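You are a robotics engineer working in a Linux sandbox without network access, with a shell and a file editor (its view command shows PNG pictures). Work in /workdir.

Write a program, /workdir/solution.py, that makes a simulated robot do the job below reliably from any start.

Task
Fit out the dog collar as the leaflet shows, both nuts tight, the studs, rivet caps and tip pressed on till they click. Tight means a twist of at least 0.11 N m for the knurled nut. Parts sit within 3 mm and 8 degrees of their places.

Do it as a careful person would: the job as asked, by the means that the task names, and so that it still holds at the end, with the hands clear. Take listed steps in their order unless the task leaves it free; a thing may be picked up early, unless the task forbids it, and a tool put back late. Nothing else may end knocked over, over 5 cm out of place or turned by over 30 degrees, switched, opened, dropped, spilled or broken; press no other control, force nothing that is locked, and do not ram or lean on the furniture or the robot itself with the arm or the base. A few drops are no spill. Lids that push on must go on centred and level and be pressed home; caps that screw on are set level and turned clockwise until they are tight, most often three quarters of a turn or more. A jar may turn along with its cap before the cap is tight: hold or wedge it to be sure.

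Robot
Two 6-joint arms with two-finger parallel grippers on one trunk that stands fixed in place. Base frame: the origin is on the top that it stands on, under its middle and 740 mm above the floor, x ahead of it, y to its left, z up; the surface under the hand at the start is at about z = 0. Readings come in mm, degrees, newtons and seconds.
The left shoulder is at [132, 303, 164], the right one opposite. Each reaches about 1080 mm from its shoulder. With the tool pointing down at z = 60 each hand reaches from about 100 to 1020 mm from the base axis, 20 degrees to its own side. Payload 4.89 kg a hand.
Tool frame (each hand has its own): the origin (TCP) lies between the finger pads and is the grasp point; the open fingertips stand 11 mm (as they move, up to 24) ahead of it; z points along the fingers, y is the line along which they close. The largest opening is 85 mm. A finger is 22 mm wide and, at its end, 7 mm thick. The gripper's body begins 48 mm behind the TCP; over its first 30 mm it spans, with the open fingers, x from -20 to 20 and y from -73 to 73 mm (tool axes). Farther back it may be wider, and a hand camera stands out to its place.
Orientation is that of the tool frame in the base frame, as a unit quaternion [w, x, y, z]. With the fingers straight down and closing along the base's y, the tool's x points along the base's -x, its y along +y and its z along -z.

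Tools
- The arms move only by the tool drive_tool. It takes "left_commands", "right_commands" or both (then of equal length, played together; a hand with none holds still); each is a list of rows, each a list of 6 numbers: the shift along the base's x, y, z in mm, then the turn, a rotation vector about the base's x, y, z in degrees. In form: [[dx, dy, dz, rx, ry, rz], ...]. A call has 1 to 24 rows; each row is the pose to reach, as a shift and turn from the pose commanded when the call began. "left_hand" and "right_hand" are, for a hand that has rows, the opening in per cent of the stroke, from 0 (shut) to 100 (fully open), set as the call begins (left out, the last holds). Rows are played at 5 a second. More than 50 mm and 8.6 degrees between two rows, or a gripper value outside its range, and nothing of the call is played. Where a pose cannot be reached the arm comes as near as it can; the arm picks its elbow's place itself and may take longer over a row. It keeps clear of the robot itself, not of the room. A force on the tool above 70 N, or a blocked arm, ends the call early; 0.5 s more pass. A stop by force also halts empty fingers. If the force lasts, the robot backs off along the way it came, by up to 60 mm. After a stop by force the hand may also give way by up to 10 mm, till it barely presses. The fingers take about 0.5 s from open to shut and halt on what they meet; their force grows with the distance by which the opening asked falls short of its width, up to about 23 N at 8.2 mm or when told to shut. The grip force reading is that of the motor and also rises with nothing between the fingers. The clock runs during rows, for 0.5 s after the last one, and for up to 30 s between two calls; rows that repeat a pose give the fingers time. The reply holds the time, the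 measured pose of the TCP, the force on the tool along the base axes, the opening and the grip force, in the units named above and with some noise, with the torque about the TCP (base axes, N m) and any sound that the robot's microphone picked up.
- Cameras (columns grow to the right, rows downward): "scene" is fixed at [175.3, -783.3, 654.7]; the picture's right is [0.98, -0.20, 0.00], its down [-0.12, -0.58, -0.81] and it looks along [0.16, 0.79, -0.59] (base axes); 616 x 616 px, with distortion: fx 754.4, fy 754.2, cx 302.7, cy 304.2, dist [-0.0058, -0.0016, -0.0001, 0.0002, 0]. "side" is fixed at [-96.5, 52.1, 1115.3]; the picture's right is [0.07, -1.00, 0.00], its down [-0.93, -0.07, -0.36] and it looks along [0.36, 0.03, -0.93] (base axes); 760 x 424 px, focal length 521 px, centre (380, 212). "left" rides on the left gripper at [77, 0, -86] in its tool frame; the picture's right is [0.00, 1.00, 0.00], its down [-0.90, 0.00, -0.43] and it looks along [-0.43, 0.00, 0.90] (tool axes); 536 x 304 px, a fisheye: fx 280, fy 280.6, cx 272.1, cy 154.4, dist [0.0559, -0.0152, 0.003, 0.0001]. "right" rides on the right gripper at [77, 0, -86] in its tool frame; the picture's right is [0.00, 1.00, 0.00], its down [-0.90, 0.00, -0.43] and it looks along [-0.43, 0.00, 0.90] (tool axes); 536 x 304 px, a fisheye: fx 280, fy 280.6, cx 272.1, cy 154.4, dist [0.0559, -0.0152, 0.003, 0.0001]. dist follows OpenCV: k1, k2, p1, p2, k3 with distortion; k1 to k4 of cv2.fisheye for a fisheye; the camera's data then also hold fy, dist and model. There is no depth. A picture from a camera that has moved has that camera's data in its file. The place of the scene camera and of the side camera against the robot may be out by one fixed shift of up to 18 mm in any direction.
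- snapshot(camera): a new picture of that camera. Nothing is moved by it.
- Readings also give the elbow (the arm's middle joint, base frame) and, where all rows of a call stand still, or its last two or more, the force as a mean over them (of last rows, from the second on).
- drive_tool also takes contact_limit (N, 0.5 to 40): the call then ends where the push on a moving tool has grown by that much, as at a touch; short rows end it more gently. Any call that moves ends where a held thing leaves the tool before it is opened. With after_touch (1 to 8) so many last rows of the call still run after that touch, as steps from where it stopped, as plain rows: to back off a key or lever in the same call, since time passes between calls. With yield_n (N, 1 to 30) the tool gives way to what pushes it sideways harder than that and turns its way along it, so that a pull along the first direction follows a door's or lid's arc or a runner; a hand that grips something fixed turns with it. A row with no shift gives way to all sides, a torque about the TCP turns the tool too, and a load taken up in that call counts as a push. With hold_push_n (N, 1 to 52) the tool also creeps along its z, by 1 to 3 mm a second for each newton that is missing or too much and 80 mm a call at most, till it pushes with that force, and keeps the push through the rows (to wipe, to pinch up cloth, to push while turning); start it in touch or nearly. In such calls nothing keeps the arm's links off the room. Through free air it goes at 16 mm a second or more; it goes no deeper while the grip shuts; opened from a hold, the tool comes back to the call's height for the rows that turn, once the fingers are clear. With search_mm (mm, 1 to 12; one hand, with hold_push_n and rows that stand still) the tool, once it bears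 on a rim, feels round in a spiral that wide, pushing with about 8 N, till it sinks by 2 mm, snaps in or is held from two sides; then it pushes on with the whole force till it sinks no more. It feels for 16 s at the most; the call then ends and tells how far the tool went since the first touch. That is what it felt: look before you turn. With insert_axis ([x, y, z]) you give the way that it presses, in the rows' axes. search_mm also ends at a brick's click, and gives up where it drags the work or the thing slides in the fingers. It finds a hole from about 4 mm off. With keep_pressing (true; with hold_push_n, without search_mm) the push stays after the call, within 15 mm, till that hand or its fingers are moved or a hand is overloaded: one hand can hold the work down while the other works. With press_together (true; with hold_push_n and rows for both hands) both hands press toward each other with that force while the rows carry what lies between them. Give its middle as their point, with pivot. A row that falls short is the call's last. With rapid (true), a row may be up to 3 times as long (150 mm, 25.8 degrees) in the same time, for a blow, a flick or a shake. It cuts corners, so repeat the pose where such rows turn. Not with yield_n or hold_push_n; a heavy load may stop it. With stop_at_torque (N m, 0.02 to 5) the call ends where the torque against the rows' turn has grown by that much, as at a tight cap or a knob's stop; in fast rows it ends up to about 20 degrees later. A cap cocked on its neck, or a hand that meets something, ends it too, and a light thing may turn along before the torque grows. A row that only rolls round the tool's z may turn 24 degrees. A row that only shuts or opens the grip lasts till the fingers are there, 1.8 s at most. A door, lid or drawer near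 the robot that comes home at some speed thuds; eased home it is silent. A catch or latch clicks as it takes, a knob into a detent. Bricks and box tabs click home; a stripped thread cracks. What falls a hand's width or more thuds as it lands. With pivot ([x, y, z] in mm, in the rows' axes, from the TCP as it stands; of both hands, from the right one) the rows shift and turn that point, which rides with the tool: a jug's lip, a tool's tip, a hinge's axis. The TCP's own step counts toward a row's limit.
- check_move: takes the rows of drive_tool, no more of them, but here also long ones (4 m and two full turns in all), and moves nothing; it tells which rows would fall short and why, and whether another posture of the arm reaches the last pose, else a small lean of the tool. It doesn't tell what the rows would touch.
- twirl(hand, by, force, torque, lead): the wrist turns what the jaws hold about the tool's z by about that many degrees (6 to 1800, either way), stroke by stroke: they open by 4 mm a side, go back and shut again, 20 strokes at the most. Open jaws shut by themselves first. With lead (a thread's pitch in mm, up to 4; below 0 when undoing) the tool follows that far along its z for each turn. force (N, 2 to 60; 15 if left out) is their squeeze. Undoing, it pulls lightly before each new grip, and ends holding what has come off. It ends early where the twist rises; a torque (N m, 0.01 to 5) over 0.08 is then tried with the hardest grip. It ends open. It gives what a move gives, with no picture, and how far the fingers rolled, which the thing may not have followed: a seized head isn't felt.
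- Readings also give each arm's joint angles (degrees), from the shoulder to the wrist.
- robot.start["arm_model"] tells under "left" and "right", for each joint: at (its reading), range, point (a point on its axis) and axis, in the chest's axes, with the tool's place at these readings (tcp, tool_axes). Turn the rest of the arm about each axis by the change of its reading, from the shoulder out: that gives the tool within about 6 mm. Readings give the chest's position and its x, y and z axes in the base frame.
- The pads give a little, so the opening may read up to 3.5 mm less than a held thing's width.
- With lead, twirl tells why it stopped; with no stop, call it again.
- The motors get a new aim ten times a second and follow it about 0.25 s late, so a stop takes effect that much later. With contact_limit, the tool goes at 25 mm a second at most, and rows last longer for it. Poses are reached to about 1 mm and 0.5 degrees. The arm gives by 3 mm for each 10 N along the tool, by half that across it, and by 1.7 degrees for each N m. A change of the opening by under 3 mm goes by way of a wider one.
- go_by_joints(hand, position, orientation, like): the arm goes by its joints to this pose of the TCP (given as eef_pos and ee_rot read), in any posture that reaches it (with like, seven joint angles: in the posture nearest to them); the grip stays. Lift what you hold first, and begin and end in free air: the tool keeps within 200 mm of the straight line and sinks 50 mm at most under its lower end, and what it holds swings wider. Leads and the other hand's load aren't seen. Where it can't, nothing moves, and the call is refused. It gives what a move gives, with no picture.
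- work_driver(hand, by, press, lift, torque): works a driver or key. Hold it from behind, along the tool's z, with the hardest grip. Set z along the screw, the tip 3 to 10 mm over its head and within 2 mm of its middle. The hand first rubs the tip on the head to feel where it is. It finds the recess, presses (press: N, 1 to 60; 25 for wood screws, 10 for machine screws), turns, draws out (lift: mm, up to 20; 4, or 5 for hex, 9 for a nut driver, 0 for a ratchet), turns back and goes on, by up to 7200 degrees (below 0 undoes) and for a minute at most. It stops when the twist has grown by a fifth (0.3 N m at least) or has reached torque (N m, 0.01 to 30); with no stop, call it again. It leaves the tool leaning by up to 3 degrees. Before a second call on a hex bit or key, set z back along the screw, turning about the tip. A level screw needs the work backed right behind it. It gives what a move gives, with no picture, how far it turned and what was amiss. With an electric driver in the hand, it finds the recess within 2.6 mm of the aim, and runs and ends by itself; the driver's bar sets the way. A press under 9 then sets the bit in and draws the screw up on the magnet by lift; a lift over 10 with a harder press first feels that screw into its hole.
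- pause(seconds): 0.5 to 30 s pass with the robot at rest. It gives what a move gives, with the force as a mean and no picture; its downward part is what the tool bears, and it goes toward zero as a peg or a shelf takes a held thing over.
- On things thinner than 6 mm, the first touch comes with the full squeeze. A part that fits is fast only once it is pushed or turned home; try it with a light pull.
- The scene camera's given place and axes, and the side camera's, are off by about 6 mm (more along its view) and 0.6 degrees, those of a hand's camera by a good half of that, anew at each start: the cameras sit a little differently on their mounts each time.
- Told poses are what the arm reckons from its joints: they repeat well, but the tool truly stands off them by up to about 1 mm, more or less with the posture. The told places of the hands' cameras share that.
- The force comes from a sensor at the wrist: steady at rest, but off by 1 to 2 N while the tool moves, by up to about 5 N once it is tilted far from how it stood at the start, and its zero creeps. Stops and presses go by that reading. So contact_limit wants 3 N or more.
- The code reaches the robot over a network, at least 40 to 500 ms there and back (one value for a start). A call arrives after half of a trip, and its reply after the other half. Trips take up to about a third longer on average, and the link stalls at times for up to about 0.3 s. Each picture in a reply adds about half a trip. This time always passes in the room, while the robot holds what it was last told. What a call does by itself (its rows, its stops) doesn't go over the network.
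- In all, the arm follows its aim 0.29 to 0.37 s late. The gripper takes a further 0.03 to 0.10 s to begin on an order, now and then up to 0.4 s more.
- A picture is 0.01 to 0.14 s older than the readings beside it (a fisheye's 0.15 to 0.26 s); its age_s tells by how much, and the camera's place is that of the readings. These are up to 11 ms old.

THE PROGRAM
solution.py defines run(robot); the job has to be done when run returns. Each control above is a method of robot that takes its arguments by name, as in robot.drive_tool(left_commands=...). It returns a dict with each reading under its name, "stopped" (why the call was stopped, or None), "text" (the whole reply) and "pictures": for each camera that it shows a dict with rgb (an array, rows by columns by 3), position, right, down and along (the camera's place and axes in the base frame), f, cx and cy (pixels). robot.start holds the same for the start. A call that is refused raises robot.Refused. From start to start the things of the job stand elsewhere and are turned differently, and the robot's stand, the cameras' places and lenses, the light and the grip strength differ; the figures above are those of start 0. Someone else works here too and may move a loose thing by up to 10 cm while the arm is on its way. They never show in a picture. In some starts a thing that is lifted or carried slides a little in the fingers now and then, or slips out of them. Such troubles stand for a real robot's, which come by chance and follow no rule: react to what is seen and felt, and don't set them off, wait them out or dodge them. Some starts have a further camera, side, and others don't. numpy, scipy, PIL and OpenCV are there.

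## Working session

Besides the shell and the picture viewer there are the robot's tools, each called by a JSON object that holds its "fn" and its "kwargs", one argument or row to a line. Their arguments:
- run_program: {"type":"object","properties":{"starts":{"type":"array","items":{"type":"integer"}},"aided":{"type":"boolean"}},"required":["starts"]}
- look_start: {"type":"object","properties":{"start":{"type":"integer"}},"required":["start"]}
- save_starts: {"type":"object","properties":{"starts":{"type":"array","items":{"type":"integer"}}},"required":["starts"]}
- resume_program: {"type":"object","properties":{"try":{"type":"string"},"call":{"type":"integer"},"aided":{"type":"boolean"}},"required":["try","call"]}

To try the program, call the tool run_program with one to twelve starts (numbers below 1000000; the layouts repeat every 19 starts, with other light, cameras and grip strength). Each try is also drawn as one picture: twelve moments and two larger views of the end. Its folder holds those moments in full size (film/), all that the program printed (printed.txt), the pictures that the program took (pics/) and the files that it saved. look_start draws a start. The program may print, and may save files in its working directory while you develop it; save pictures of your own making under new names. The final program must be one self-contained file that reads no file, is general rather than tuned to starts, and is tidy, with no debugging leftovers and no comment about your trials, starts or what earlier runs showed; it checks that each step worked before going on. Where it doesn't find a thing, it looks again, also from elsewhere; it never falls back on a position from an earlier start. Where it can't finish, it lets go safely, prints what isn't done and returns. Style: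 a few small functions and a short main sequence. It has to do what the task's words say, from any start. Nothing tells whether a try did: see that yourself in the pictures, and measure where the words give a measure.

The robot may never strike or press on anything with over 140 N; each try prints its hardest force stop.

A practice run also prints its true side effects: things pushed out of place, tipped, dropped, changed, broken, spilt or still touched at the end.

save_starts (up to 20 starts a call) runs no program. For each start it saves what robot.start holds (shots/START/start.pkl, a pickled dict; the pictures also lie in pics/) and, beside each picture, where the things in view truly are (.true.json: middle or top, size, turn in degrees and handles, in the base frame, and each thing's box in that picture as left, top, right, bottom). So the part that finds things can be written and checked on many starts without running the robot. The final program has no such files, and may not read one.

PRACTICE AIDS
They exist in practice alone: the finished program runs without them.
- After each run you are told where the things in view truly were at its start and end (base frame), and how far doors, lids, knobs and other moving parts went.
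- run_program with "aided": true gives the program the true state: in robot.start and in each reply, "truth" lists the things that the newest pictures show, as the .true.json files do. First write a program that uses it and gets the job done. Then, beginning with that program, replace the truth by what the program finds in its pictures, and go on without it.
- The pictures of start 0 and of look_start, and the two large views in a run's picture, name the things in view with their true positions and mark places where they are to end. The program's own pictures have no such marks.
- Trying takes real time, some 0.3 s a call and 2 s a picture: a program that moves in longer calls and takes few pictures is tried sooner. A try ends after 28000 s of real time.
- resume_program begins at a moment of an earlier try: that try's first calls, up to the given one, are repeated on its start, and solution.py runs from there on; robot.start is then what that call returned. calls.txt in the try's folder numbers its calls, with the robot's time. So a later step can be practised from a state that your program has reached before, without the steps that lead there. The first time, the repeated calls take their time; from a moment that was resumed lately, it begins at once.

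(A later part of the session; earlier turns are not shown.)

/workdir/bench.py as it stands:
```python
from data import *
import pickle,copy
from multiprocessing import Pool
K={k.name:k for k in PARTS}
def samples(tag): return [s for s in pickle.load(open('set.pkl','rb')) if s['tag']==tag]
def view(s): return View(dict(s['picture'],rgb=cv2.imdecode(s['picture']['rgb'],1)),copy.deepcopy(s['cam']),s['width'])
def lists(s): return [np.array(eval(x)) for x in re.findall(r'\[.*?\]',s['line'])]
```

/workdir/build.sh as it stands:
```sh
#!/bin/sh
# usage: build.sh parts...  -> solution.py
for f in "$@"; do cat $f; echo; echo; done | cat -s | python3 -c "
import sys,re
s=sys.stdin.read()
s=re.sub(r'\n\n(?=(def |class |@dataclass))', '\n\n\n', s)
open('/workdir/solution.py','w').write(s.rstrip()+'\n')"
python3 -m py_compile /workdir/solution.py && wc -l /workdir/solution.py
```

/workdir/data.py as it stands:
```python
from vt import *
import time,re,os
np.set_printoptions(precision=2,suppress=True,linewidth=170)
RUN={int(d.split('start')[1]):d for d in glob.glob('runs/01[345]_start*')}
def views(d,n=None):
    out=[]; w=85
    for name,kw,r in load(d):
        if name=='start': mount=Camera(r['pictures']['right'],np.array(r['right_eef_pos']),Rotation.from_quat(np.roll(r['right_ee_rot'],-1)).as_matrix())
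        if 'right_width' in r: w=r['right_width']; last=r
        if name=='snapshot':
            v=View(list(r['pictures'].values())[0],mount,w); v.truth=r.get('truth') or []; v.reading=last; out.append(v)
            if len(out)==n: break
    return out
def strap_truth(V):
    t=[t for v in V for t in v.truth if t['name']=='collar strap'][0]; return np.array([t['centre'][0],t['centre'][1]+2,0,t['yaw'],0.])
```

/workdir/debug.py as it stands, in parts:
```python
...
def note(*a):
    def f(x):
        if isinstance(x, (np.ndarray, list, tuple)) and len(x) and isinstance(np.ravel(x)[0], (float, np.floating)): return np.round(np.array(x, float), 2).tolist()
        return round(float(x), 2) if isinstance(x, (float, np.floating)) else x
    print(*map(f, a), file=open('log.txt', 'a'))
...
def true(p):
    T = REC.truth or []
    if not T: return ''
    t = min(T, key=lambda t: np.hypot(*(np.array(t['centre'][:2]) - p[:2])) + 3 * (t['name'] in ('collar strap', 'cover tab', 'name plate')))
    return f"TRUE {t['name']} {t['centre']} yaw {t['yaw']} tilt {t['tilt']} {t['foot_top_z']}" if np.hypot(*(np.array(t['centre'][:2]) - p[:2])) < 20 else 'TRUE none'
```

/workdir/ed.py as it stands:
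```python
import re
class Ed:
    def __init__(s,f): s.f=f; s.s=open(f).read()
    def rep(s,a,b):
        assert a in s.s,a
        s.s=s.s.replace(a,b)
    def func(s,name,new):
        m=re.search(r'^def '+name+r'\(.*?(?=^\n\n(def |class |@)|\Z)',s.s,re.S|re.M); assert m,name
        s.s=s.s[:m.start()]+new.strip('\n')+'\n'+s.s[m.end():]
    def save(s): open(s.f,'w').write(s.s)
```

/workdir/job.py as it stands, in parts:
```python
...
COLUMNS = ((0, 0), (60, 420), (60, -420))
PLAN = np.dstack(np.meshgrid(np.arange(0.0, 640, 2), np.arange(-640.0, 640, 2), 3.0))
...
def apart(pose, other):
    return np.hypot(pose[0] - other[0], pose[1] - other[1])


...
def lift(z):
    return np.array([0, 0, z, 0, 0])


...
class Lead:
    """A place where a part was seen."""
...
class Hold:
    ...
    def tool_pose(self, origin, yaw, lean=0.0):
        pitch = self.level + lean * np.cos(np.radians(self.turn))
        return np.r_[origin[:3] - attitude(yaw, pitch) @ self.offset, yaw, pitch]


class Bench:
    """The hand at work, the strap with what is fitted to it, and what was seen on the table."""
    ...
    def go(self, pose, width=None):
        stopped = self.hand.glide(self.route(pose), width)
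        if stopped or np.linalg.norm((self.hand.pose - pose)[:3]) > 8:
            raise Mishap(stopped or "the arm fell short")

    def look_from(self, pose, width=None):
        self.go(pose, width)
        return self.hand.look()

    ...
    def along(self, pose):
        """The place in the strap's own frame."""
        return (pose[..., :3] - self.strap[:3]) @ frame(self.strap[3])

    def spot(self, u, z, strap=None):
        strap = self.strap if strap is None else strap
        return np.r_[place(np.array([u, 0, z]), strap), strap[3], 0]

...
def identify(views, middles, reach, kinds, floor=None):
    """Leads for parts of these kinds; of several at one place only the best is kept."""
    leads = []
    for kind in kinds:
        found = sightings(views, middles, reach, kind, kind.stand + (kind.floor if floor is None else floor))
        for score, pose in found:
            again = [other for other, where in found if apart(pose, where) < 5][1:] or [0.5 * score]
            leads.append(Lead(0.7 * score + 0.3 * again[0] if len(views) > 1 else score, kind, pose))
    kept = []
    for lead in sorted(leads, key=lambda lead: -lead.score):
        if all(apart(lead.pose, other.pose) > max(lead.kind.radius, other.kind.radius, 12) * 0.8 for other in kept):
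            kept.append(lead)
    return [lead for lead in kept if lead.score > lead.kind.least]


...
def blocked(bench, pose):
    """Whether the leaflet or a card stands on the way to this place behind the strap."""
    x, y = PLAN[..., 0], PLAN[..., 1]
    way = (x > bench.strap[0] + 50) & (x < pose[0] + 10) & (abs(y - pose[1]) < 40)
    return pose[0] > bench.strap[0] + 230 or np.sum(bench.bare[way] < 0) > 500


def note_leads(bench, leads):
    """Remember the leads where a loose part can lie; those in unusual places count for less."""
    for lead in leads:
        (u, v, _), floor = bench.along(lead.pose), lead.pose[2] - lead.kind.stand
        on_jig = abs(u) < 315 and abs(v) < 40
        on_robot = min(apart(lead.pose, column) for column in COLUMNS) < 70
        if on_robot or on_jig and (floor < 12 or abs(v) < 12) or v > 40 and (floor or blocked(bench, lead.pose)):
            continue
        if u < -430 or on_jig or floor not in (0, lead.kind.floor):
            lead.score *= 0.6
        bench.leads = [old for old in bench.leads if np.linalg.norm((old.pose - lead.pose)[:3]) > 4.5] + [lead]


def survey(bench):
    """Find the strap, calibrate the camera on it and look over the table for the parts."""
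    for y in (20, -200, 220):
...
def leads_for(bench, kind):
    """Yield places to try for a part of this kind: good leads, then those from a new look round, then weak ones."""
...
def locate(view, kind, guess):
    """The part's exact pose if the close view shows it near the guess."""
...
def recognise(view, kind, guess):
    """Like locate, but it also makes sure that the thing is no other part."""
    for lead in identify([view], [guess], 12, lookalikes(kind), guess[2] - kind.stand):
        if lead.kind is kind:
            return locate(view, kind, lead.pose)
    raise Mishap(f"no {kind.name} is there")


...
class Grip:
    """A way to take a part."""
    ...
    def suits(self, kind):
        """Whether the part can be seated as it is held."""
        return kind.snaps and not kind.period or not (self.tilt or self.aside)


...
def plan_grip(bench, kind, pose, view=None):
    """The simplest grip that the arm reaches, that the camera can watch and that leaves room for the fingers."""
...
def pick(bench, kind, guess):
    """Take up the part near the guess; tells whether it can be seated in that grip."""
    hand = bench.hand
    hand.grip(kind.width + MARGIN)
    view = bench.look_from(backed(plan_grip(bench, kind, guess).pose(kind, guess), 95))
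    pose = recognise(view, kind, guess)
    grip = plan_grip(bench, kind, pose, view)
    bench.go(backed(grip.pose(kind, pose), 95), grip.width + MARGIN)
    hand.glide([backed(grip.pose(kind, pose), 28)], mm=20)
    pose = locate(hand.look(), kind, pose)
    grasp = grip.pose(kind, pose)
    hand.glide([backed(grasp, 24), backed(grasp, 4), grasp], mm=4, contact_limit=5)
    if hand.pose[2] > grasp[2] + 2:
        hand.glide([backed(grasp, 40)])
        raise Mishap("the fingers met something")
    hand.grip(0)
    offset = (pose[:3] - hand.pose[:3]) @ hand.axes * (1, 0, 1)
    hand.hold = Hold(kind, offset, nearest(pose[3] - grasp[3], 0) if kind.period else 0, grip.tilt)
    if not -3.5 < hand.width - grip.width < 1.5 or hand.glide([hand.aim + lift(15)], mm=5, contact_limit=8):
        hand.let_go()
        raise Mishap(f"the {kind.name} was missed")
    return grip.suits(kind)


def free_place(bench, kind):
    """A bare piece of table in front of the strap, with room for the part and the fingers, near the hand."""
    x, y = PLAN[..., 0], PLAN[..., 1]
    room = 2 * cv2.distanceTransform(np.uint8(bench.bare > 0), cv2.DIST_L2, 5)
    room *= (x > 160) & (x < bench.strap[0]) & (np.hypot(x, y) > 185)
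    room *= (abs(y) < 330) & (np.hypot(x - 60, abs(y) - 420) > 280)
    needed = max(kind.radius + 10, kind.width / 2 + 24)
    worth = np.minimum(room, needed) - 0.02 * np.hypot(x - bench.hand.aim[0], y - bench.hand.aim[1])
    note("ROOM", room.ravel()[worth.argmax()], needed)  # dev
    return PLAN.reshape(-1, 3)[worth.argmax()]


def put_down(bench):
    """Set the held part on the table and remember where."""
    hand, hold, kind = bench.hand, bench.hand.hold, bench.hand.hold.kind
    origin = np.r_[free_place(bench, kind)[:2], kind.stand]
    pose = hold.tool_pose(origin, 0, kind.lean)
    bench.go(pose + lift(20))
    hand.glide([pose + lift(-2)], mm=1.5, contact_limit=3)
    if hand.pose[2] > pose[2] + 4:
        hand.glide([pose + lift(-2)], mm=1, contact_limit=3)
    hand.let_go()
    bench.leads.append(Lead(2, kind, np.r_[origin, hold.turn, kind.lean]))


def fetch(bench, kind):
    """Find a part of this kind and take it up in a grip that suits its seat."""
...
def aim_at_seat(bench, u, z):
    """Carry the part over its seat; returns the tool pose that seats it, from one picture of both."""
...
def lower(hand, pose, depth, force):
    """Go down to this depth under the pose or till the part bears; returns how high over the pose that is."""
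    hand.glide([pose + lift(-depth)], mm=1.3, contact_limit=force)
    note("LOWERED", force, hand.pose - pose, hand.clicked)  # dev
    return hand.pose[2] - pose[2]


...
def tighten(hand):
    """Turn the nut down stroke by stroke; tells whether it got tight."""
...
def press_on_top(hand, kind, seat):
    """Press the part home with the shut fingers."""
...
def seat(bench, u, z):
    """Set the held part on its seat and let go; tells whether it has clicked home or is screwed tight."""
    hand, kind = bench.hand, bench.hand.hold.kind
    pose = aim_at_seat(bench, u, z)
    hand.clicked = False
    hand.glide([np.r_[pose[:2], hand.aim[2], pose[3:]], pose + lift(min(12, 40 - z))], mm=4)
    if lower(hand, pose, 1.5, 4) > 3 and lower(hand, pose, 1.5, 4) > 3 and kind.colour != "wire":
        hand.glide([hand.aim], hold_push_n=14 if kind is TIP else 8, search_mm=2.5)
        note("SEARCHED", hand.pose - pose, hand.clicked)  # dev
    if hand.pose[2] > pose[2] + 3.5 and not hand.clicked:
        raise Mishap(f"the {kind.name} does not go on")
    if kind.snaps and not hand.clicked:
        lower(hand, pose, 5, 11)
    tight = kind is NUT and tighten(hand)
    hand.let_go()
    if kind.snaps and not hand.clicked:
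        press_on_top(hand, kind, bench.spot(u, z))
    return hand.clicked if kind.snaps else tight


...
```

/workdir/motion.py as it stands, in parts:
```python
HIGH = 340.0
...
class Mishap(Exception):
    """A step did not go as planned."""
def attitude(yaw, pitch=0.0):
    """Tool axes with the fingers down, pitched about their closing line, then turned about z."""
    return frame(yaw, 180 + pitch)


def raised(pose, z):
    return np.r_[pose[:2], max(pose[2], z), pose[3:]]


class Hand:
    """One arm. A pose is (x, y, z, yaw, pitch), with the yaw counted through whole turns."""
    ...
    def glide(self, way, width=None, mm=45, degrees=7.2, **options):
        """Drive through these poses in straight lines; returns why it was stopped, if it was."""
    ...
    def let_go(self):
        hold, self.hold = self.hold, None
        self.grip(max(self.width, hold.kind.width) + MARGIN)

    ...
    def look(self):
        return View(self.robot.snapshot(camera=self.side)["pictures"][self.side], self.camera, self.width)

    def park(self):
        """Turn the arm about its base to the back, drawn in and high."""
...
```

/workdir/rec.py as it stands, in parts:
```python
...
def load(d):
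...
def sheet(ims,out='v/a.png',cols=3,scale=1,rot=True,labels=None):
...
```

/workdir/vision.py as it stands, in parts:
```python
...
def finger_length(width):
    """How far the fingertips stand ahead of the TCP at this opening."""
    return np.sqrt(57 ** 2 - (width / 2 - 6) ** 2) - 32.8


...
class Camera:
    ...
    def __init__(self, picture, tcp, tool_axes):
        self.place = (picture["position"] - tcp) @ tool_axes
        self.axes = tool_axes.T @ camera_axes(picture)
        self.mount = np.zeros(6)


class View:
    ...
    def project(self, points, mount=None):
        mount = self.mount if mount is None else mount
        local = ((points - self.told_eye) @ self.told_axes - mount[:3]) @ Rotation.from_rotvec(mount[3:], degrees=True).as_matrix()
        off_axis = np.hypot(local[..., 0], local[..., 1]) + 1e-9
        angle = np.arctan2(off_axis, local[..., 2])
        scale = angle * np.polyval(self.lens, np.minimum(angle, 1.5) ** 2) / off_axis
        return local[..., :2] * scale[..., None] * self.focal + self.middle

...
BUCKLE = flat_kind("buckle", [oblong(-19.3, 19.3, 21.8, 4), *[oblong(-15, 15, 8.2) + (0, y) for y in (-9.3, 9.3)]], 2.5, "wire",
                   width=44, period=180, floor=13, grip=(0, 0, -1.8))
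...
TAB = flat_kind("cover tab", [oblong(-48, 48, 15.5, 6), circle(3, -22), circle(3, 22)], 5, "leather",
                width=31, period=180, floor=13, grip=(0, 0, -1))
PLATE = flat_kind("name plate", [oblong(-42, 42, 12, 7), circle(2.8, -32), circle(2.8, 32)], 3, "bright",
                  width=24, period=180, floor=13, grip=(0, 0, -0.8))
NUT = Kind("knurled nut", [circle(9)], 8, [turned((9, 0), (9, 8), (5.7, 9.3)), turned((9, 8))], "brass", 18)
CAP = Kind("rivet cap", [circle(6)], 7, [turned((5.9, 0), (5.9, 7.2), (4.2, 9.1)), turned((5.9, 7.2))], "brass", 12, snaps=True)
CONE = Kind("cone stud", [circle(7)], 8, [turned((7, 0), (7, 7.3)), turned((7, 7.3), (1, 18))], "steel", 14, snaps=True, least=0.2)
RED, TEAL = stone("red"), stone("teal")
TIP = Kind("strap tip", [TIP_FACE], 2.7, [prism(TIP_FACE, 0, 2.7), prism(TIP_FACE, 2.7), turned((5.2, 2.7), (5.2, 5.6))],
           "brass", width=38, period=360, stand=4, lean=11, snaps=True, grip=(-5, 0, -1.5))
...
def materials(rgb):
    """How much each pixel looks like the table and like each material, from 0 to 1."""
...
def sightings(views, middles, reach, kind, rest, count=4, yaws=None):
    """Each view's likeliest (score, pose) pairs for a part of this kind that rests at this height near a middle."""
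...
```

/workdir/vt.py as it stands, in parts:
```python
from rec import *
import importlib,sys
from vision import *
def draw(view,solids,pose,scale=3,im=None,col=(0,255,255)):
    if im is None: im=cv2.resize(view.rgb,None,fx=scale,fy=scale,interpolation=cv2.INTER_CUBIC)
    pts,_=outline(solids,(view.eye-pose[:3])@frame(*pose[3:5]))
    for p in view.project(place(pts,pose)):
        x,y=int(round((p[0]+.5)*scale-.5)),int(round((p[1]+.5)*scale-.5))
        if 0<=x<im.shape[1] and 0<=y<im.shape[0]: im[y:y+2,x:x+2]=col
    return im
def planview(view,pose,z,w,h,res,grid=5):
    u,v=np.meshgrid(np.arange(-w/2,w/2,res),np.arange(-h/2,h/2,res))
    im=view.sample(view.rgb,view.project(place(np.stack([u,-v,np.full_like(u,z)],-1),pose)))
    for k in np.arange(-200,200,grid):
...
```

```bash
cd /workdir && awk '/===== cone stud 123/{c++} c==1' runs/022_start129/log.txt | grep -vE "^  #[0-9]+ [0-9]" | cut -c1-170 | sed -n 14,40p; cat > t4.py <<'E'
from data import *
names={'buckle','lead ring','cover tab','name plate','knurled nut','rivet cap','cone stud','stone stud','strap tip','collar strap','tip rest', 'leaflet', 'pattern card', 'parts rest'}
import collections
R=collections.defaultdict(dict); S={}
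for d in glob.glob('runs/01[3459]_start*')+glob.glob('runs/02[012]_start*'):
    f=open(d+'/rec.pkl','rb'); k=0; L=int(d.split('start')[1])%19
    while k<11:
        try: n,kw,r=pickle.load(f)
        except EOFError: break
        k+=n=='snapshot'
        for t in r.get('truth') or []:
            if t['name']=='collar strap': S[L]=t['centre']
            if t['name'] not in names: R[L][(t['name'],*np.round(np.array(t['centre'][:2])/10))]=t['centre']
for L in range(19):
    P=np.array(list(R[L].values()) or [[0,0,0]])
    print(L,S[L][:2],len(P),'x',P[:,0].min(),P[:,0].max(),'y',P[:,1].min(),P[:,1].max(),'rel',P[:,1].min()-S[L][1])
print({k[0] for L in R for k in R[L]})
E
python3 t4.py
```

```text
PLAN [245.12, -225.88, 26.19, 0.0, 0.0] Grip(yaw=0, width=14, aside=0, tilt=0) cost 0.0
  #496 picture 67
PICK FAILED no cone stud is there [245.12, -225.88, 0.0, 0.0, 0.0]
  #498 picture 68
AGAIN ['0.24 [284. 455.   0.]', '0.23 [574. 157.   0.]', '0.23 [ 591. -191.    0.]', '0.23 [ 322. -105.    0.]']
  #500 picture 69
AGAIN ['0.51 [285. 630.   0.]', '0.30 [285. 455.   0.]', '0.25 [285. 626.   5.]', '0.24 [287. 619.  13.]']
PLAN [284.71, 619.15, 25.78, -90.0, 45.0] Grip(yaw=-90, width=14, aside=0, tilt=45) cost 46.8
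  #651 picture 70
LOCATE cone stud 0.44 [283.81, 631.96, 0.0, 0.0, 0.0] TRUE none
PLAN [283.81, 621.0, 25.78, -90.0, 45.0] Grip(yaw=-90, width=14, aside=0, tilt=45) cost 50.8
  #805 picture 71
LOCATE cone stud 0.44 [283.03, 626.26, 0.0, 0.0, 0.0] TRUE none
PICK FAILED the cone stud was missed [284.71, 630.11, 0.0, 0.0, 0.0]
  #810 picture 72
AGAIN ['0.30 [285. 455.   0.]', '0.25 [285. 626.   5.]', '0.24 [287. 619.  13.]', '0.23 [574. 157.   0.]']
PLAN [284.71, 454.63, 26.19, 0.0, 0.0] Grip(yaw=0, width=14, aside=0, tilt=0) cost 0.0
  #814 picture 73
LOCATE cone stud 0.61 [293.13, 449.36, 0.0, 0.0, 0.0] TRUE blank spacer [285.0, 450.0, 11.0] yaw -96.0 tilt 0 [0.0, 21.0]
PLAN [293.13, 449.36, 26.19, 0.0, 0.0] Grip(yaw=0, width=14, aside=0, tilt=0) cost 0.0
  #818 picture 74
LOCATE cone stud 0.57 [288.44, 450.82, 0.0, 0.0, 0.0] TRUE blank spacer [285.0, 450.0, 11.0] yaw -96.0 tilt 0 [0.0, 21.0]
  #823 picture 75
HELD cone stud fit 0.2 [-2.48, 0.57, 0.0] 0.0 [0.07, 0.15, 0.2, 0.09] [394.36, -272.6, 41.54, 90.0, 0.0] TRUE blank spacer [394.0, -277.0, 52.0] yaw 0.0 tilt 0 [42.0, 63.
MISHAP the cone stud has slid in the fingers
0 [345.0, 48.0] 1 x 390.0 390.0 y 510.0 510.0 rel 462.0
1 [345.0, 48.0] 1 x 390.0 390.0 y 510.0 510.0 rel 462.0
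2 [395.0, -52.0] 2 x 290.0 365.0 y 410.0 410.0 rel 462.0
3 [395.0, 48.0] 1 x 0 0 y 0 0 rel -48.0
4 [395.0, -152.0] 2 x 290.0 365.0 y 310.0 310.0 rel 462.0
5 [295.0, 48.0] 1 x 0 0 y 0 0 rel -48.0
6 [395.0, -252.0] 4 x 290.0 365.0 y 210.0 275.0 rel 462.0
7 [395.0, -152.0] 2 x 290.0 365.0 y 310.0 310.0 rel 462.0
8 [295.0, 48.0] 1 x 340.0 340.0 y 510.0 510.0 rel 462.0
9 [395.0, 48.0] 1 x 365.0 365.0 y 510.0 510.0 rel 462.0
10 [395.0, -52.0] 2 x 290.0 365.0 y 410.0 410.0 rel 462.0
11 [395.0, -2.0] 1 x 365.0 365.0 y 460.0 460.0 rel 462.0
12 [395.0, -2.0] 2 x 290.0 365.0 y 460.0 460.0 rel 462.0
13 [295.0, 48.0] 1 x 0 0 y 0 0 rel -48.0
14 [345.0, -2.0] 2 x 315.0 390.0 y 460.0 460.0 rel 462.0
15 [395.0, -152.0] 2 x 290.0 365.0 y 310.0 310.0 rel 462.0
16 [395.0, -52.0] 2 x 290.0 365.0 y 410.0 410.0 rel 462.0
17 [395.0, -52.0] 3 x 290.0 440.0 y 410.0 410.0 rel 462.0
18 [295.0, 98.0] 1 x 0 0 y 0 0 rel -98.0
{'letter d type', 'letter a type', 'letter i type', 'letter o type', 'letter n type'}
```

```bash
cd /workdir && awk '/===== strap tip/{c++} c>=2' runs/022_start132/log.txt | grep -E "^(LOCATE|PICK|=====)" | cut -c1-150 | sed -n 8,36p; grep -h "HELD strap tip" runs/022*/log.txt | cut -c1-200
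```

```text
LOCATE strap tip 0.63 [248.61, -4.06, 4.0, 99.51, 11.0] TRUE strap tip [248.0, -1.0, 12.0] yaw 94.0 tilt 19 [-1.0, 24.0]
LOCATE strap tip 0.44 [248.42, -2.61, 4.0, 100.81, 11.0] TRUE strap tip [248.0, -1.0, 12.0] yaw 94.0 tilt 19 [-1.0, 24.0]
PICK FAILED the fingers met something [248.81, -2.45, 4.0, 100.62, 11.0]
PICK FAILED the strap tip is out of reach [191.55, 628.72, 4.0, 217.6, 11.0]
PICK FAILED the strap tip is out of reach [340.94, 561.8, 4.0, 174.08, 11.0]
PICK FAILED the strap tip is out of reach [264.45, 559.41, 4.0, 188.58, 11.0]
LOCATE strap tip 0.74 [249.43, -4.71, 9.0, 97.07, 11.0] TRUE strap tip [248.0, -1.0, 12.0] yaw 94.0 tilt 19 [-1.0, 24.0]
LOCATE strap tip 0.42 [248.85, -5.24, 9.0, 100.35, 11.0] TRUE strap tip [248.0, -1.0, 12.0] yaw 94.0 tilt 19 [-1.0, 24.0]
PICK FAILED the fingers met something [249.85, -5.59, 9.0, 99.17, 11.0]
LOCATE strap tip 0.68 [249.12, -6.44, 17.0, 95.95, 11.0] TRUE strap tip [248.0, -1.0, 12.0] yaw 94.0 tilt 19 [-1.0, 24.0]
LOCATE strap tip 0.46 [248.52, -6.69, 17.0, 97.76, 11.0] TRUE strap tip [248.0, -1.0, 12.0] yaw 94.0 tilt 19 [-1.0, 24.0]
PICK FAILED the part slipped out of the fingers [251.5, -6.39, 17.0, 96.91, 11.0]
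PICK FAILED the strap tip is out of reach [189.88, 563.2, 4.0, 240.22, 11.0]
PICK FAILED the strap tip is out of reach [265.65, 620.36, 4.0, 188.58, 11.0]
===== strap tip 250
LOCATE strap tip 0.98 [232.15, -7.44, 4.0, 79.21, 11.0] TRUE strap tip [233.0, -3.0, 5.0] yaw 79.0 tilt 11 [-4.0, 14.0]
LOCATE strap tip 0.76 [232.25, -7.22, 4.0, 79.19, 11.0] TRUE strap tip [233.0, -3.0, 5.0] yaw 79.0 tilt 11 [-4.0, 14.0]
PICK FAILED the fingers met something [231.9, -7.7, 4.0, 77.36, 11.0]
LOCATE strap tip 0.96 [232.11, -7.35, 4.0, 79.21, 11.0] TRUE strap tip [233.0, -3.0, 5.0] yaw 79.0 tilt 11 [-4.0, 14.0]
LOCATE strap tip 0.83 [232.09, -7.25, 4.0, 79.41, 11.0] TRUE strap tip [233.0, -3.0, 5.0] yaw 79.0 tilt 11 [-4.0, 14.0]
PICK FAILED the fingers met something [232.4, -7.52, 4.0, 77.41, 11.0]
PICK FAILED the strap tip is out of reach [267.12, 563.08, 4.0, 218.19, 11.0]
LOCATE strap tip 0.72 [232.71, -5.15, 9.0, 79.61, 11.0] TRUE strap tip [233.0, -3.0, 5.0] yaw 79.0 tilt 11 [-4.0, 14.0]
LOCATE strap tip 0.46 [232.84, -4.73, 9.0, 80.13, 11.0] TRUE strap tip [233.0, -3.0, 5.0] yaw 79.0 tilt 11 [-4.0, 14.0]
PICK FAILED the fingers met something [232.92, -11.33, 9.0, 76.28, 11.0]
PICK FAILED the strap tip is out of reach [342.61, 565.48, 4.0, 349.1, 11.0]
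PICK FAILED no strap tip is there [234.98, -15.11, 17.0, 82.0, 11.0]
===== strap tip 250
LOCATE strap tip 0.78 [232.16, -6.91, 4.0, 78.6, 11.0] TRUE strap tip [233.0, -3.0, 5.0] yaw 79.0 tilt 11 [-4.0, 14.0]
HELD strap tip fit 0.73 [-0.03, -0.23, -0.0] -0.55 [0.73, 0.51, 0.67, 0.17] [395.71, -500.3, 42.05, -90.02, 0.0] TRUE strap tip [396.0, -504.0, 44.0] yaw -90.0 tilt 0 [38.0, 50.0]
HELD strap tip fit 0.56 [0.27, 0.67, -0.0] -1.07 [0.56, 0.44, 0.52, 0.19] [393.86, -249.22, 42.17, -90.05, 0.0] TRUE strap tip [395.0, -254.0, 44.0] yaw -90.0 tilt 0 [38.0, 50.0]
HELD strap tip fit 0.81 [0.43, 0.31, -0.0] 0.41 [0.81, 0.51, 0.7, 0.15] [344.43, -249.56, 42.62, -90.01, 0.0] TRUE strap tip [345.0, -253.0, 44.0] yaw -90.0 tilt 1 [38.0, 50.0]
HELD strap tip fit 0.78 [-0.9, 0.39, 0.02] 0.51 [0.78, 0.54, 0.68, 0.15] [395.81, -300.67, 41.37, -90.01, 0.0] TRUE strap tip [395.0, -305.0, 43.0] yaw -90.0 tilt 0 [37.0, 49.0]
HELD strap tip fit 0.65 [-0.12, 0.63, -0.0] -0.1 [0.65, 0.52, 0.5, 0.15] [345.74, -198.28, 42.35, -89.95, 0.0] TRUE strap tip [345.0, -203.0, 44.0] yaw -90.0 tilt 0 [38.0, 50.0]
HELD strap tip fit 0.65 [1.67, 0.37, 0.0] 1.04 [0.56, 0.65, 0.24, 0.18] [343.86, -200.73, 42.3, -89.99, 0.0] TRUE strap tip [345.0, -203.0, 43.0] yaw -90.0 tilt 0 [37.0, 50.0]
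HELD strap tip fit 0.61 [-0.51, 0.24, -0.0] -0.53 [0.61, 0.23, 0.43, 0.15] [394.49, -199.48, 42.04, -89.99, 0.0] TRUE strap tip [395.0, -203.0, 44.0] yaw -91.0 tilt 0 [38.0, 50.0]
HELD strap tip fit 0.61 [0.22, 0.18, -0.0] -0.21 [0.61, 0.49, 0.36, 0.23] [395.08, -199.25, 42.23, -89.94, 0.0] TRUE strap tip [396.0, -204.0, 44.0] yaw -90.0 tilt 0 [38.0, 50.0]
```

```bash
cd /workdir && python3 mkset.py 019 020 021 022 && cat > t1.py <<'E'
from bench import *
V=views('runs/022_start129',75)
l=[l for l in open('runs/022_start129/log.txt') if l.startswith('CALIB')][0]; V[0].mount[:]=eval(l[l.rindex('['):])
ims=[]
for i,p in [(67,(244,-226)),(66,(244,-226)),(3,(244,-226)),(73,(285,450)),(74,(285,450))]:
    v=V[i]; c=v.project(np.array([*p,5.])).astype(int); x0=np.clip(c[0]-30,0,476); y0=np.clip(c[1]-30,0,244)
    print(i,[(k.name,round(float(sightings([v],[np.array([*p,0.])],12,k,0,1)[0][0]),2)) for k in (NUT,CAP,CONE,RED,TEAL)])
    ims.append(v.rgb[y0:y0+60,x0:x0+60]); ims.append(np.uint8(255*np.dstack([v.materials['steel'],v.materials['table'],v.materials['teal']]))[y0:y0+60,x0:x0+60])
S=[s for s in samples('LOCATE') if s['tname']=='cone stud' and s['picture']['position'][2]>170][::5][:14]
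for s in S:
    v=view(s); p=s['centre'][:2]; c=v.project(np.array([*p,5.])).astype(int); x0=np.clip(c[0]-30,0,476); y0=np.clip(c[1]-30,0,244)
    print(s['run'],[round(float(sightings([v],[np.array([*p,0.])],12,k,0,1)[0][0]),2) for k in (NUT,CAP,CONE,RED,TEAL)],end='; ')
    ims.append(v.rgb[y0:y0+60,x0:x0+60])
sheet(ims,cols=6,scale=3.5)
E
python3 t1.py
```

```text
2642
67 [('knurled nut', 0.08), ('rivet cap', 0.09), ('cone stud', 0.18), ('red stud', 0.09), ('teal stud', 0.09)]
66 [('knurled nut', 0.13), ('rivet cap', 0.11), ('cone stud', 0.45), ('red stud', 0.11), ('teal stud', 0.11)]
3 [('knurled nut', 0.02), ('rivet cap', 0.02), ('cone stud', 0.02), ('red stud', 0.02), ('teal stud', 0.02)]
73 [('knurled nut', 0.07), ('rivet cap', 0.08), ('cone stud', 0.51), ('red stud', 0.08), ('teal stud', 0.08)]
74 [('knurled nut', 0.08), ('rivet cap', 0.08), ('cone stud', 0.54), ('red stud', 0.08), ('teal stud', 0.08)]
runs/019_start101 [0.08, 0.1, 0.31, 0.1, 0.1]; runs/019_start103 [0.09, 0.09, 0.49, 0.09, 0.09]; runs/019_start108 [0.09, 0.1, 0.48, 0.1, 0.1]; runs/019_start110 [0.08, 0.08, 0.38, 0.08, 0.08]; runs/020_start111 [0.08, 0.1, 0.57, 0.1, 0.1]; runs/020_start114 [0.08, 0.1, 0.45, 0.1, 0.1]; runs/020_start117 [0.1, 0.11, 0.74, 0.11, 0.11]; runs/020_start119 [0.08, 0.1, 0.38, 0.09, 0.09]; runs/021_start119 [0.08, 0.09, 0.43, 0.09, 0.09]; runs/021_start124 [0.06, 0.1, 0.37, 0.11, 0.11]; runs/021_start127 [0.1, 0.1, 0.37, 0.11, 0.11]; runs/022_start126 [0.09, 0.1, 0.46, 0.1, 0.1]; runs/022_start130 [0.09, 0.11, 0.44, 0.11, 0.11]; runs/022_start133 [0.09, 0.1, 0.43, 0.1, 0.1]; 
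```

View /workdir/v/a.png

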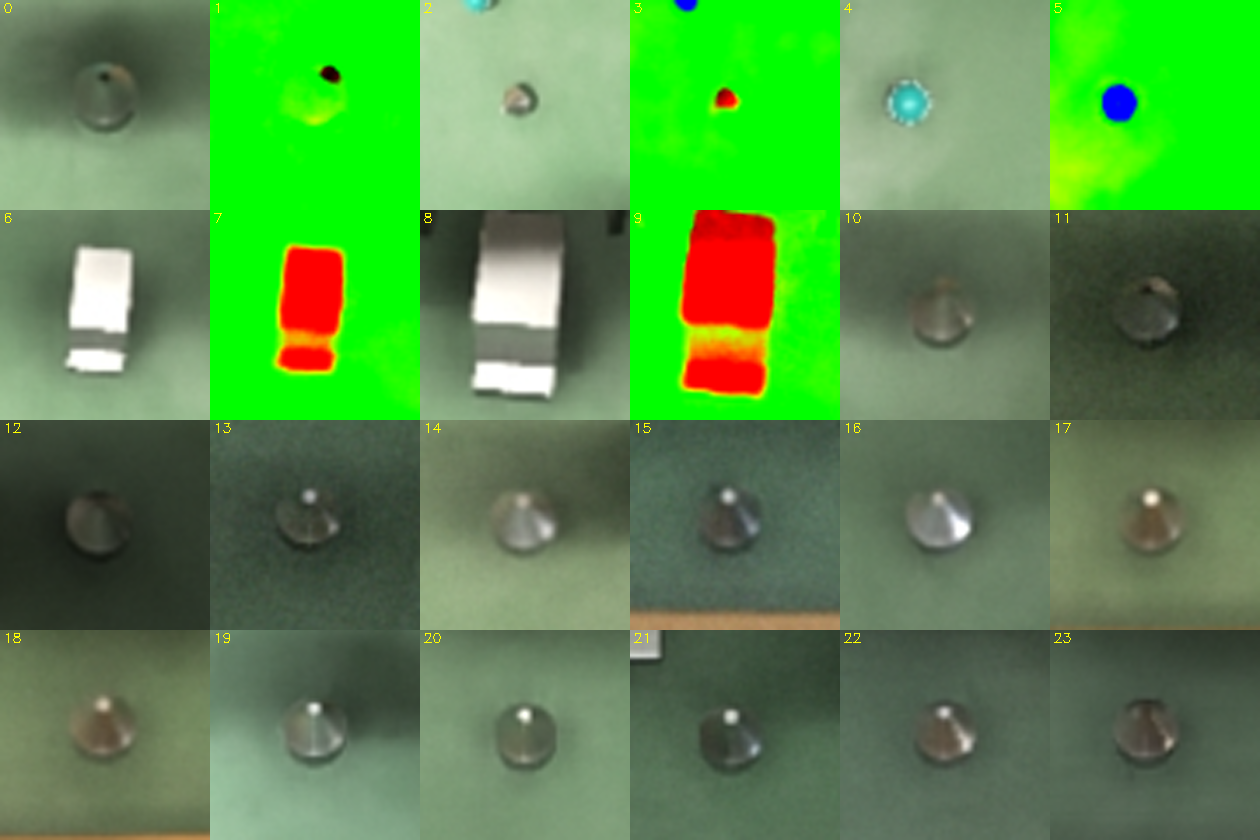

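```bash
cd /workdir
cat > t2.py <<'E'
from bench import *
import collections
S=samples('LOCATE'); D=collections.defaultdict(list)
for a,b in zip(S,S[1:]):
    if a['run']==b['run'] and b['pic']==a['pic']+1 and a['picture']['position'][2]>b['picture']['position'][2]+25 and a['run'][5:8] in('021','022') and a['tilt']<12:
        D[a['kind'],a['tname']].append(np.hypot(*(lists(a)[0]-lists(b)[0])[:2]))
for k in sorted(D): print(k,len(D[k]),np.percentile(D[k],[50,90,97,100]))
E
python3 t2.py
```

```text
('buckle', 'buckle') 25 [0.48 0.84 0.97 0.99]
('cone stud', 'blank spacer') 11 [ 7.68 14.68 14.84 14.91]
('cone stud', 'cone stud') 36 [0.36 0.54 0.63 0.67]
('cover tab', 'cover tab') 21 [0.28 0.61 1.1  1.25]
('knurled nut', 'knurled nut') 43 [0.47 0.89 1.01 1.17]
('lead ring', 'lead ring') 21 [0.67 1.34 1.45 1.47]
('name plate', 'name plate') 22 [0.23 0.45 0.52 0.53]
('red stud', 'stone stud') 41 [0.25 0.75 1.03 1.61]
('rivet cap', 'rivet cap') 47 [0.46 3.68 5.01 5.48]
('strap tip', 'strap tip') 96 [0.42 0.65 2.49 5.44]
('teal stud', 'stone stud') 36 [0.33 0.55 1.1  1.35]
```

```bash
cd /workdir && python3 - <<'E'
from ed import Ed
e=Ed('job.py')
e.rep('''    return [lead for lead in kept if lead.score > lead.kind.least]
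''','''    return kept
''')
e.func('note_leads','''
def note_leads(bench, leads):
    """Remember the leads where a part of this job can lie; those in unusual places count for less."""
    for lead in leads:
        (u, v, _), floor = bench.along(lead.pose), lead.pose[2] - lead.kind.stand
        on_jig = abs(u) < 315 and abs(v) < 40
        on_robot = min(apart(lead.pose, column) for column in COLUMNS) < 70
        behind_cards = v > 40 and (floor or blocked(bench, lead.pose))
        other_job = u < -440 and not np.all(bench.bare[apart(PLAN.T, lead.pose).T < 18] > 0)
        if lead.score < lead.kind.least or on_robot or behind_cards or other_job or on_jig and (floor < 12 or abs(v) < 12):
            continue
        if u < -440 or on_jig or floor not in (0, lead.kind.floor):
            lead.score *= 0.6
        bench.leads = [old for old in bench.leads if np.linalg.norm((old.pose - lead.pose)[:3]) > 4.5] + [lead]
''')
e.rep('''        if lead.kind is kind:
            return locate(view, kind, lead.pose)''','''        if lead.kind is kind and lead.score > kind.least / 2:
            return locate(view, kind, lead.pose)''')
e.rep('''    pose = locate(hand.look(), kind, pose)
    grasp''','''    rough, pose = pose, locate(hand.look(), kind, pose)
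    if apart(rough, pose) > 2.5:
        raise Mishap(f"the two looks at the {kind.name} disagree")
    grasp''')
e.func('free_place','''
def free_place(bench, kind, yaw):
    """A pose on the bare table in front of the strap, near the hand, from which the part is easily taken up."""
    x, y = PLAN[..., 0], PLAN[..., 1]
    room = 2 * cv2.distanceTransform(np.uint8(bench.bare > 0), cv2.DIST_L2, 5)
    room *= (x > 160) & (x < bench.strap[0]) & (np.hypot(x, y) > 185)
    room *= (abs(y) < 330) & (np.hypot(x - 60, abs(y) - 420) > 280)
    worth = np.minimum(room, max(kind.radius + 10, kind.width / 2 + 24)) - 0.02 * apart(PLAN.T, bench.hand.aim).T
    for _ in range(8):
        pose = np.r_[PLAN.reshape(-1, 3)[worth.argmax(), :2], kind.stand, yaw, kind.lean]
        note("ROOM", room.ravel()[worth.argmax()], pose)  # dev
        with suppress(Mishap):
            if plan_grip(bench, kind, pose).suits(kind):
                break
        worth[apart(PLAN.T, pose).T < 35] = -np.inf
    return pose
''')
e.func('put_down','''
def put_down(bench):
    """Set the held part on the table and remember where."""
    hand, hold, kind = bench.hand, bench.hand.hold, bench.hand.hold.kind
    part = free_place(bench, kind, hold.turn)
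    pose = hold.tool_pose(part, 0, kind.lean)
    bench.go(pose + lift(20))
    hand.glide([pose + lift(-2)], mm=1.5, contact_limit=3)
    if hand.pose[2] > pose[2] + 4:
        hand.glide([pose + lift(-2)], mm=1, contact_limit=3)
    hand.let_go()
    bench.leads.append(Lead(2, kind, part))
''')
e.rep('''    if lower(hand, pose, 1.5, 4) > 3 and lower(hand, pose, 1.5, 4) > 3 and kind.colour != "wire":
''','''    if lower(hand, pose, 1.5, 4) > 3 and (touch := lower(hand, pose, 1.5, 4)) > 3 and kind.colour != "wire":
''')
e.rep('''    if hand.pose[2] > pose[2] + 3.5 and not hand.clicked:
        raise''','''        pose = pose + lift(2.5 * (hand.pose[2] < pose[2] + touch - 1.3 and kind is TIP))
    if hand.pose[2] > pose[2] + 3.5 and not hand.clicked:
        raise''')
e.save()
E
grep -h -B0 -E "^SEARCHED" runs/02[012]*/log.txt | wc -l; for f in runs/02[012]*/log.txt; do awk '/=====/{k=$2" "$3} /^LOWERED 4/{t=$5} /the right tool went since/{m=substr($0,index($0,"touch:")+6,75)} /^SEARCHED/{print k, t, $4, $NF, m}' $f; done | sort | cut -c1-120 | awk '{print}' | head -80
```

```text
67
cone stud 4.63, 4.33, False  [-0.9, 1.7, 0.0]
cone stud 5.23, 4.23, False  [0.7, -13.6, -0.8] / stopped in row 1 (right hand): it sank and bears agai
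cover tab 11.33, 0.83, False  [-0.7, -1.6, -10.4] / stopped in row 1 (right hand): it sank and bears aga
cover tab 11.48, 1.88, False  [-0.4, -0.3, -9.4] / stopped in row 1 (right hand): it sank and bears agai
cover tab 9.52, 0.52, False  [-0.6, -3.1, 0.1] / stopped in row 1 (right hand): it sank and bears again
name plate 5.97, 0.37, False  [0.8, -1.8, 0.2] / stopped in row 1 (right hand): it sank and bears again,
name plate 6.1, 1.2, False  [-1.5, -2.7, 0.2] / stopped in row 1 (right hand): it sank and bears again
name plate 8.1, 0.4, False  [-0.7, -0.8, -7.6] / stopped in row 1 (right hand): it sank and bears agai
name plate 8.23, 0.93, False  [-1.1, -0.3, -7.4] / stopped in row 1 (right hand): it sank and bears agai
name plate 8.3, 1.3, False  [-0.7, -1.4, -7.1] / stopped in row 1 (right hand): it sank and bears agai
rivet cap 4.86, 2.56, False  [-3.9, -2.1, -1.9]
rivet cap 5.05, -2.05, False  [-1.5, 4.3, -6.9] / stopped in row 1 (right hand): it sank and bears again
strap tip 3.67, -0.93, True  [-0.2, 0.1, -4.2] / heard: snap / stopped in row 1 (right hand): it sank a
strap tip 3.91, -0.39, True  [-0.7, 1.8, -4.1] / heard: snap / stopped in row 1 (right hand): it sank a
strap tip 3.94, -1.06, True  [-0.8, 1.7, -4.4] / heard: snap / stopped in row 1 (right hand): it sank a
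strap tip 3.94, 2.14, False  [-0.9, -1.6, -1.6] / stopped in row 1 (right hand): it sank and bears agai
strap tip 4.19, 2.29, False  [-0.6, -1.7, -1.4] / stopped in row 1 (right hand): it sank and bears agai
strap tip 4.23, 2.53, False  [1.3, -1.0, -1.5] / stopped in row 1 (right hand): it sank and bears again
strap tip 4.44, 2.74, False  [-0.4, 1.7, -1.3] / stopped in row 1 (right hand): it sank and bears again
strap tip 4.48, -0.42, True  [-0.6, -1.6, -4.5] / heard: snap / stopped in row 1 (right hand): it sank 
strap tip 4.53, 0.03, True  [-0.3, -1.6, -4.3] / heard: snap / stopped in row 1 (right hand): it sank 
strap tip 4.53, 2.23, False  [-1.4, -1.8, -1.7] / stopped in row 1 (right hand): it sank and bears agai
strap tip 4.55, 2.45, False  [-1.2, 1.4, -1.6] / stopped in row 1 (right hand): it sank and bears again
strap tip 4.64, 2.54, False  [-0.4, 0.5, -1.7] / stopped in row 1 (right hand): it sank and bears again
strap tip 4.98, 0.18, True  [-1.3, 0.3, -4.2] / heard: snap / stopped in row 1 (right hand): it sank a
strap tip 5.13, -0.17, True  [0.3, -0.1, -5.1] / heard: snap / stopped in row 1 (right hand): it sank a
strap tip 5.14, 0.24, True  [0.2, -0.1, -4.4] / heard: snap / stopped in row 1 (right hand): it sank a
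strap tip 5.21, 0.21, True  [0.1, 0.1, -4.8] / heard: snap / stopped in row 1 (right hand): it sank an
strap tip 5.52, 2.02, False  [-1.4, 1.8, -1.7] / stopped in row 1 (right hand): it sank and bears again
strap tip 5.54, 1.24, True  [0.1, -0.1, -3.7] / heard: snap / stopped in row 1 (right hand): it sank a
strap tip 5.62, 1.12, True  [-0.7, 1.1, -3.7] / heard: snap / stopped in row 1 (right hand): it sank a
strap tip 6.13, 4.13, False  [-0.2, 1.4, -1.7] / stopped in row 1 (right hand): it sank and bears again
strap tip 6.32, -0.28, True  [-0.5, 0.4, -4.7] / heard: snap / stopped in row 1 (right hand): it sank a
strap tip 6.52, 1.92, True  [-1.4, -1.3, -3.8] / heard: snap / stopped in row 1 (right hand): it sank 
```

```bash
cd /workdir && python3 - <<'E'
from ed import Ed
e=Ed('job.py')
e.func('seat','''
def slip_on(hand, kind, pose):
    """Lower the part and, where it catches, feel round for its seat; tells whether it went on."""
    if lower(hand, pose, 1.5, 4) < 3 or (caught := lower(hand, pose, 1.5, 4)) < 3:
        return True
    if kind.colour != "wire":
        hand.glide([hand.aim], hold_push_n=14 if kind is TIP else 8, search_mm=2.5)
        note("SEARCHED", hand.pose - pose, hand.clicked)  # dev
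    left = hand.pose[2] - pose[2]
    return hand.clicked or left < 3.5 or kind is TIP and left < caught - 1.3


def seat(bench, u, z):
    """Set the held part on its seat and let go; tells whether it has clicked home or is screwed tight."""
    hand, kind = bench.hand, bench.hand.hold.kind
    pose = aim_at_seat(bench, u, z)
    hand.clicked = False
    hand.glide([np.r_[pose[:2], hand.aim[2], pose[3:]], pose + lift(min(12, 40 - z))], mm=4)
    if not slip_on(hand, kind, pose):
        raise Mishap(f"the {kind.name} does not go on")
    if kind.snaps and not hand.clicked:
        lower(hand, pose, 5, 11)
    tight = kind is NUT and tighten(hand)
    hand.let_go()
    if kind.snaps and not hand.clicked:
        press_on_top(hand, kind, bench.spot(u, z))
    return hand.clicked if kind.snaps else tight
''')
e.save()
E
cat > exp2.py <<'E'
def near_truth(p, name):
    T = [t for t in REC.truth or [] if t['name'].split()[-1] == name.split()[-1]]
    return min(T, key=lambda t: apart(t['centre'], p)) if T else None
def run(robot):
    global plan_grip
    bench = Bench(Hand(robot, "right")); hand = bench.hand
    Hand(robot, "left").park(); hand.glide([raised(hand.aim, HIGH)]); survey(bench)
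    rng = np.random.default_rng(int(abs(bench.strap[0] * 1000)))
    plain = plan_grip
    for kind in (CAP, TEAL, RED, CONE, NUT, CAP, CONE, TEAL, RED):
        try:
            note("=====", kind.name)
            plan_grip = lambda b, k, p, v=None: Grip(0, k.width, 0, 45) if p[0] < b.strap[0] - 130 else plain(b, k, p, v)
            guess = next(leads_for(bench, kind)); pick(bench, kind, guess); plan_grip = plain
            part = free_place(bench, TIP, 0); part[2] = 0
            hold = hand.hold; yaw = rng.choice([-80, 80, 60, 100]); pitch = -32 if hold.level else 62
            pose = np.r_[part[:3] + (0, 0, rng.uniform(12, 22)) - attitude(yaw, pitch) @ hold.offset, yaw, pitch]
            hand.glide([raised(hand.aim, 90), raised(pose, 90), pose]); hand.let_go(); hand.glide([hand.aim + lift(40)])
            bench.look_from(np.r_[part[:2], 160, 0, 0]); t = near_truth(part, kind.name); p = np.array(t['centre'])
            bench.bare[apart(PLAN.T, p).T < 12] = -1
            for yaw in (0, rng.uniform(-100, 100)):
                for z in (121, 54):
                    bench.look_from(np.r_[p[:2], z, yaw, 0]) if z > 100 else (hand.glide([np.r_[p[:2], z, yaw, 0]]), hand.look())
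                    note("LOCATE", kind.name, 0.5, np.r_[p, 0, 0], true(p))
        except Mishap as m:
            plan_grip = plain; note("MISHAP", m)
            if hand.hold: put_down(bench)
    for kind, z in ((PLATE, 3), (TAB, 5), (BUCKLE, 4), (TIP, 8)):
        try:
            note("=====", kind.name); fetch(bench, kind); put_down(bench); p = bench.leads.pop().pose
            bench.look_from(np.r_[p[:2], 100, 0, 0], 0); note("BEFORE", true(p))
            top = np.r_[p[:2], z + finger_length(0), 0, 0]
            hand.glide([top + lift(8)]); lower(hand, top, 4, 3)
            hand.glide([hand.aim + (0, 25, 0, 0, 0)], mm=3, hold_push_n=4)
            bench.look_from(np.r_[p[:2], 100, 0, 0], 0); note("AFTER", near_truth(p, kind.name)['centre'])
            bench.bare[apart(PLAN.T, p + (0, 12, 0, 0, 0)).T < kind.radius + 12] = -1
        except Mishap as m: note("MISHAP", m)
E
./build.sh vision.py motion.py job.py exp2.py debug.py
```

```text
1022 /workdir/solution.py
```

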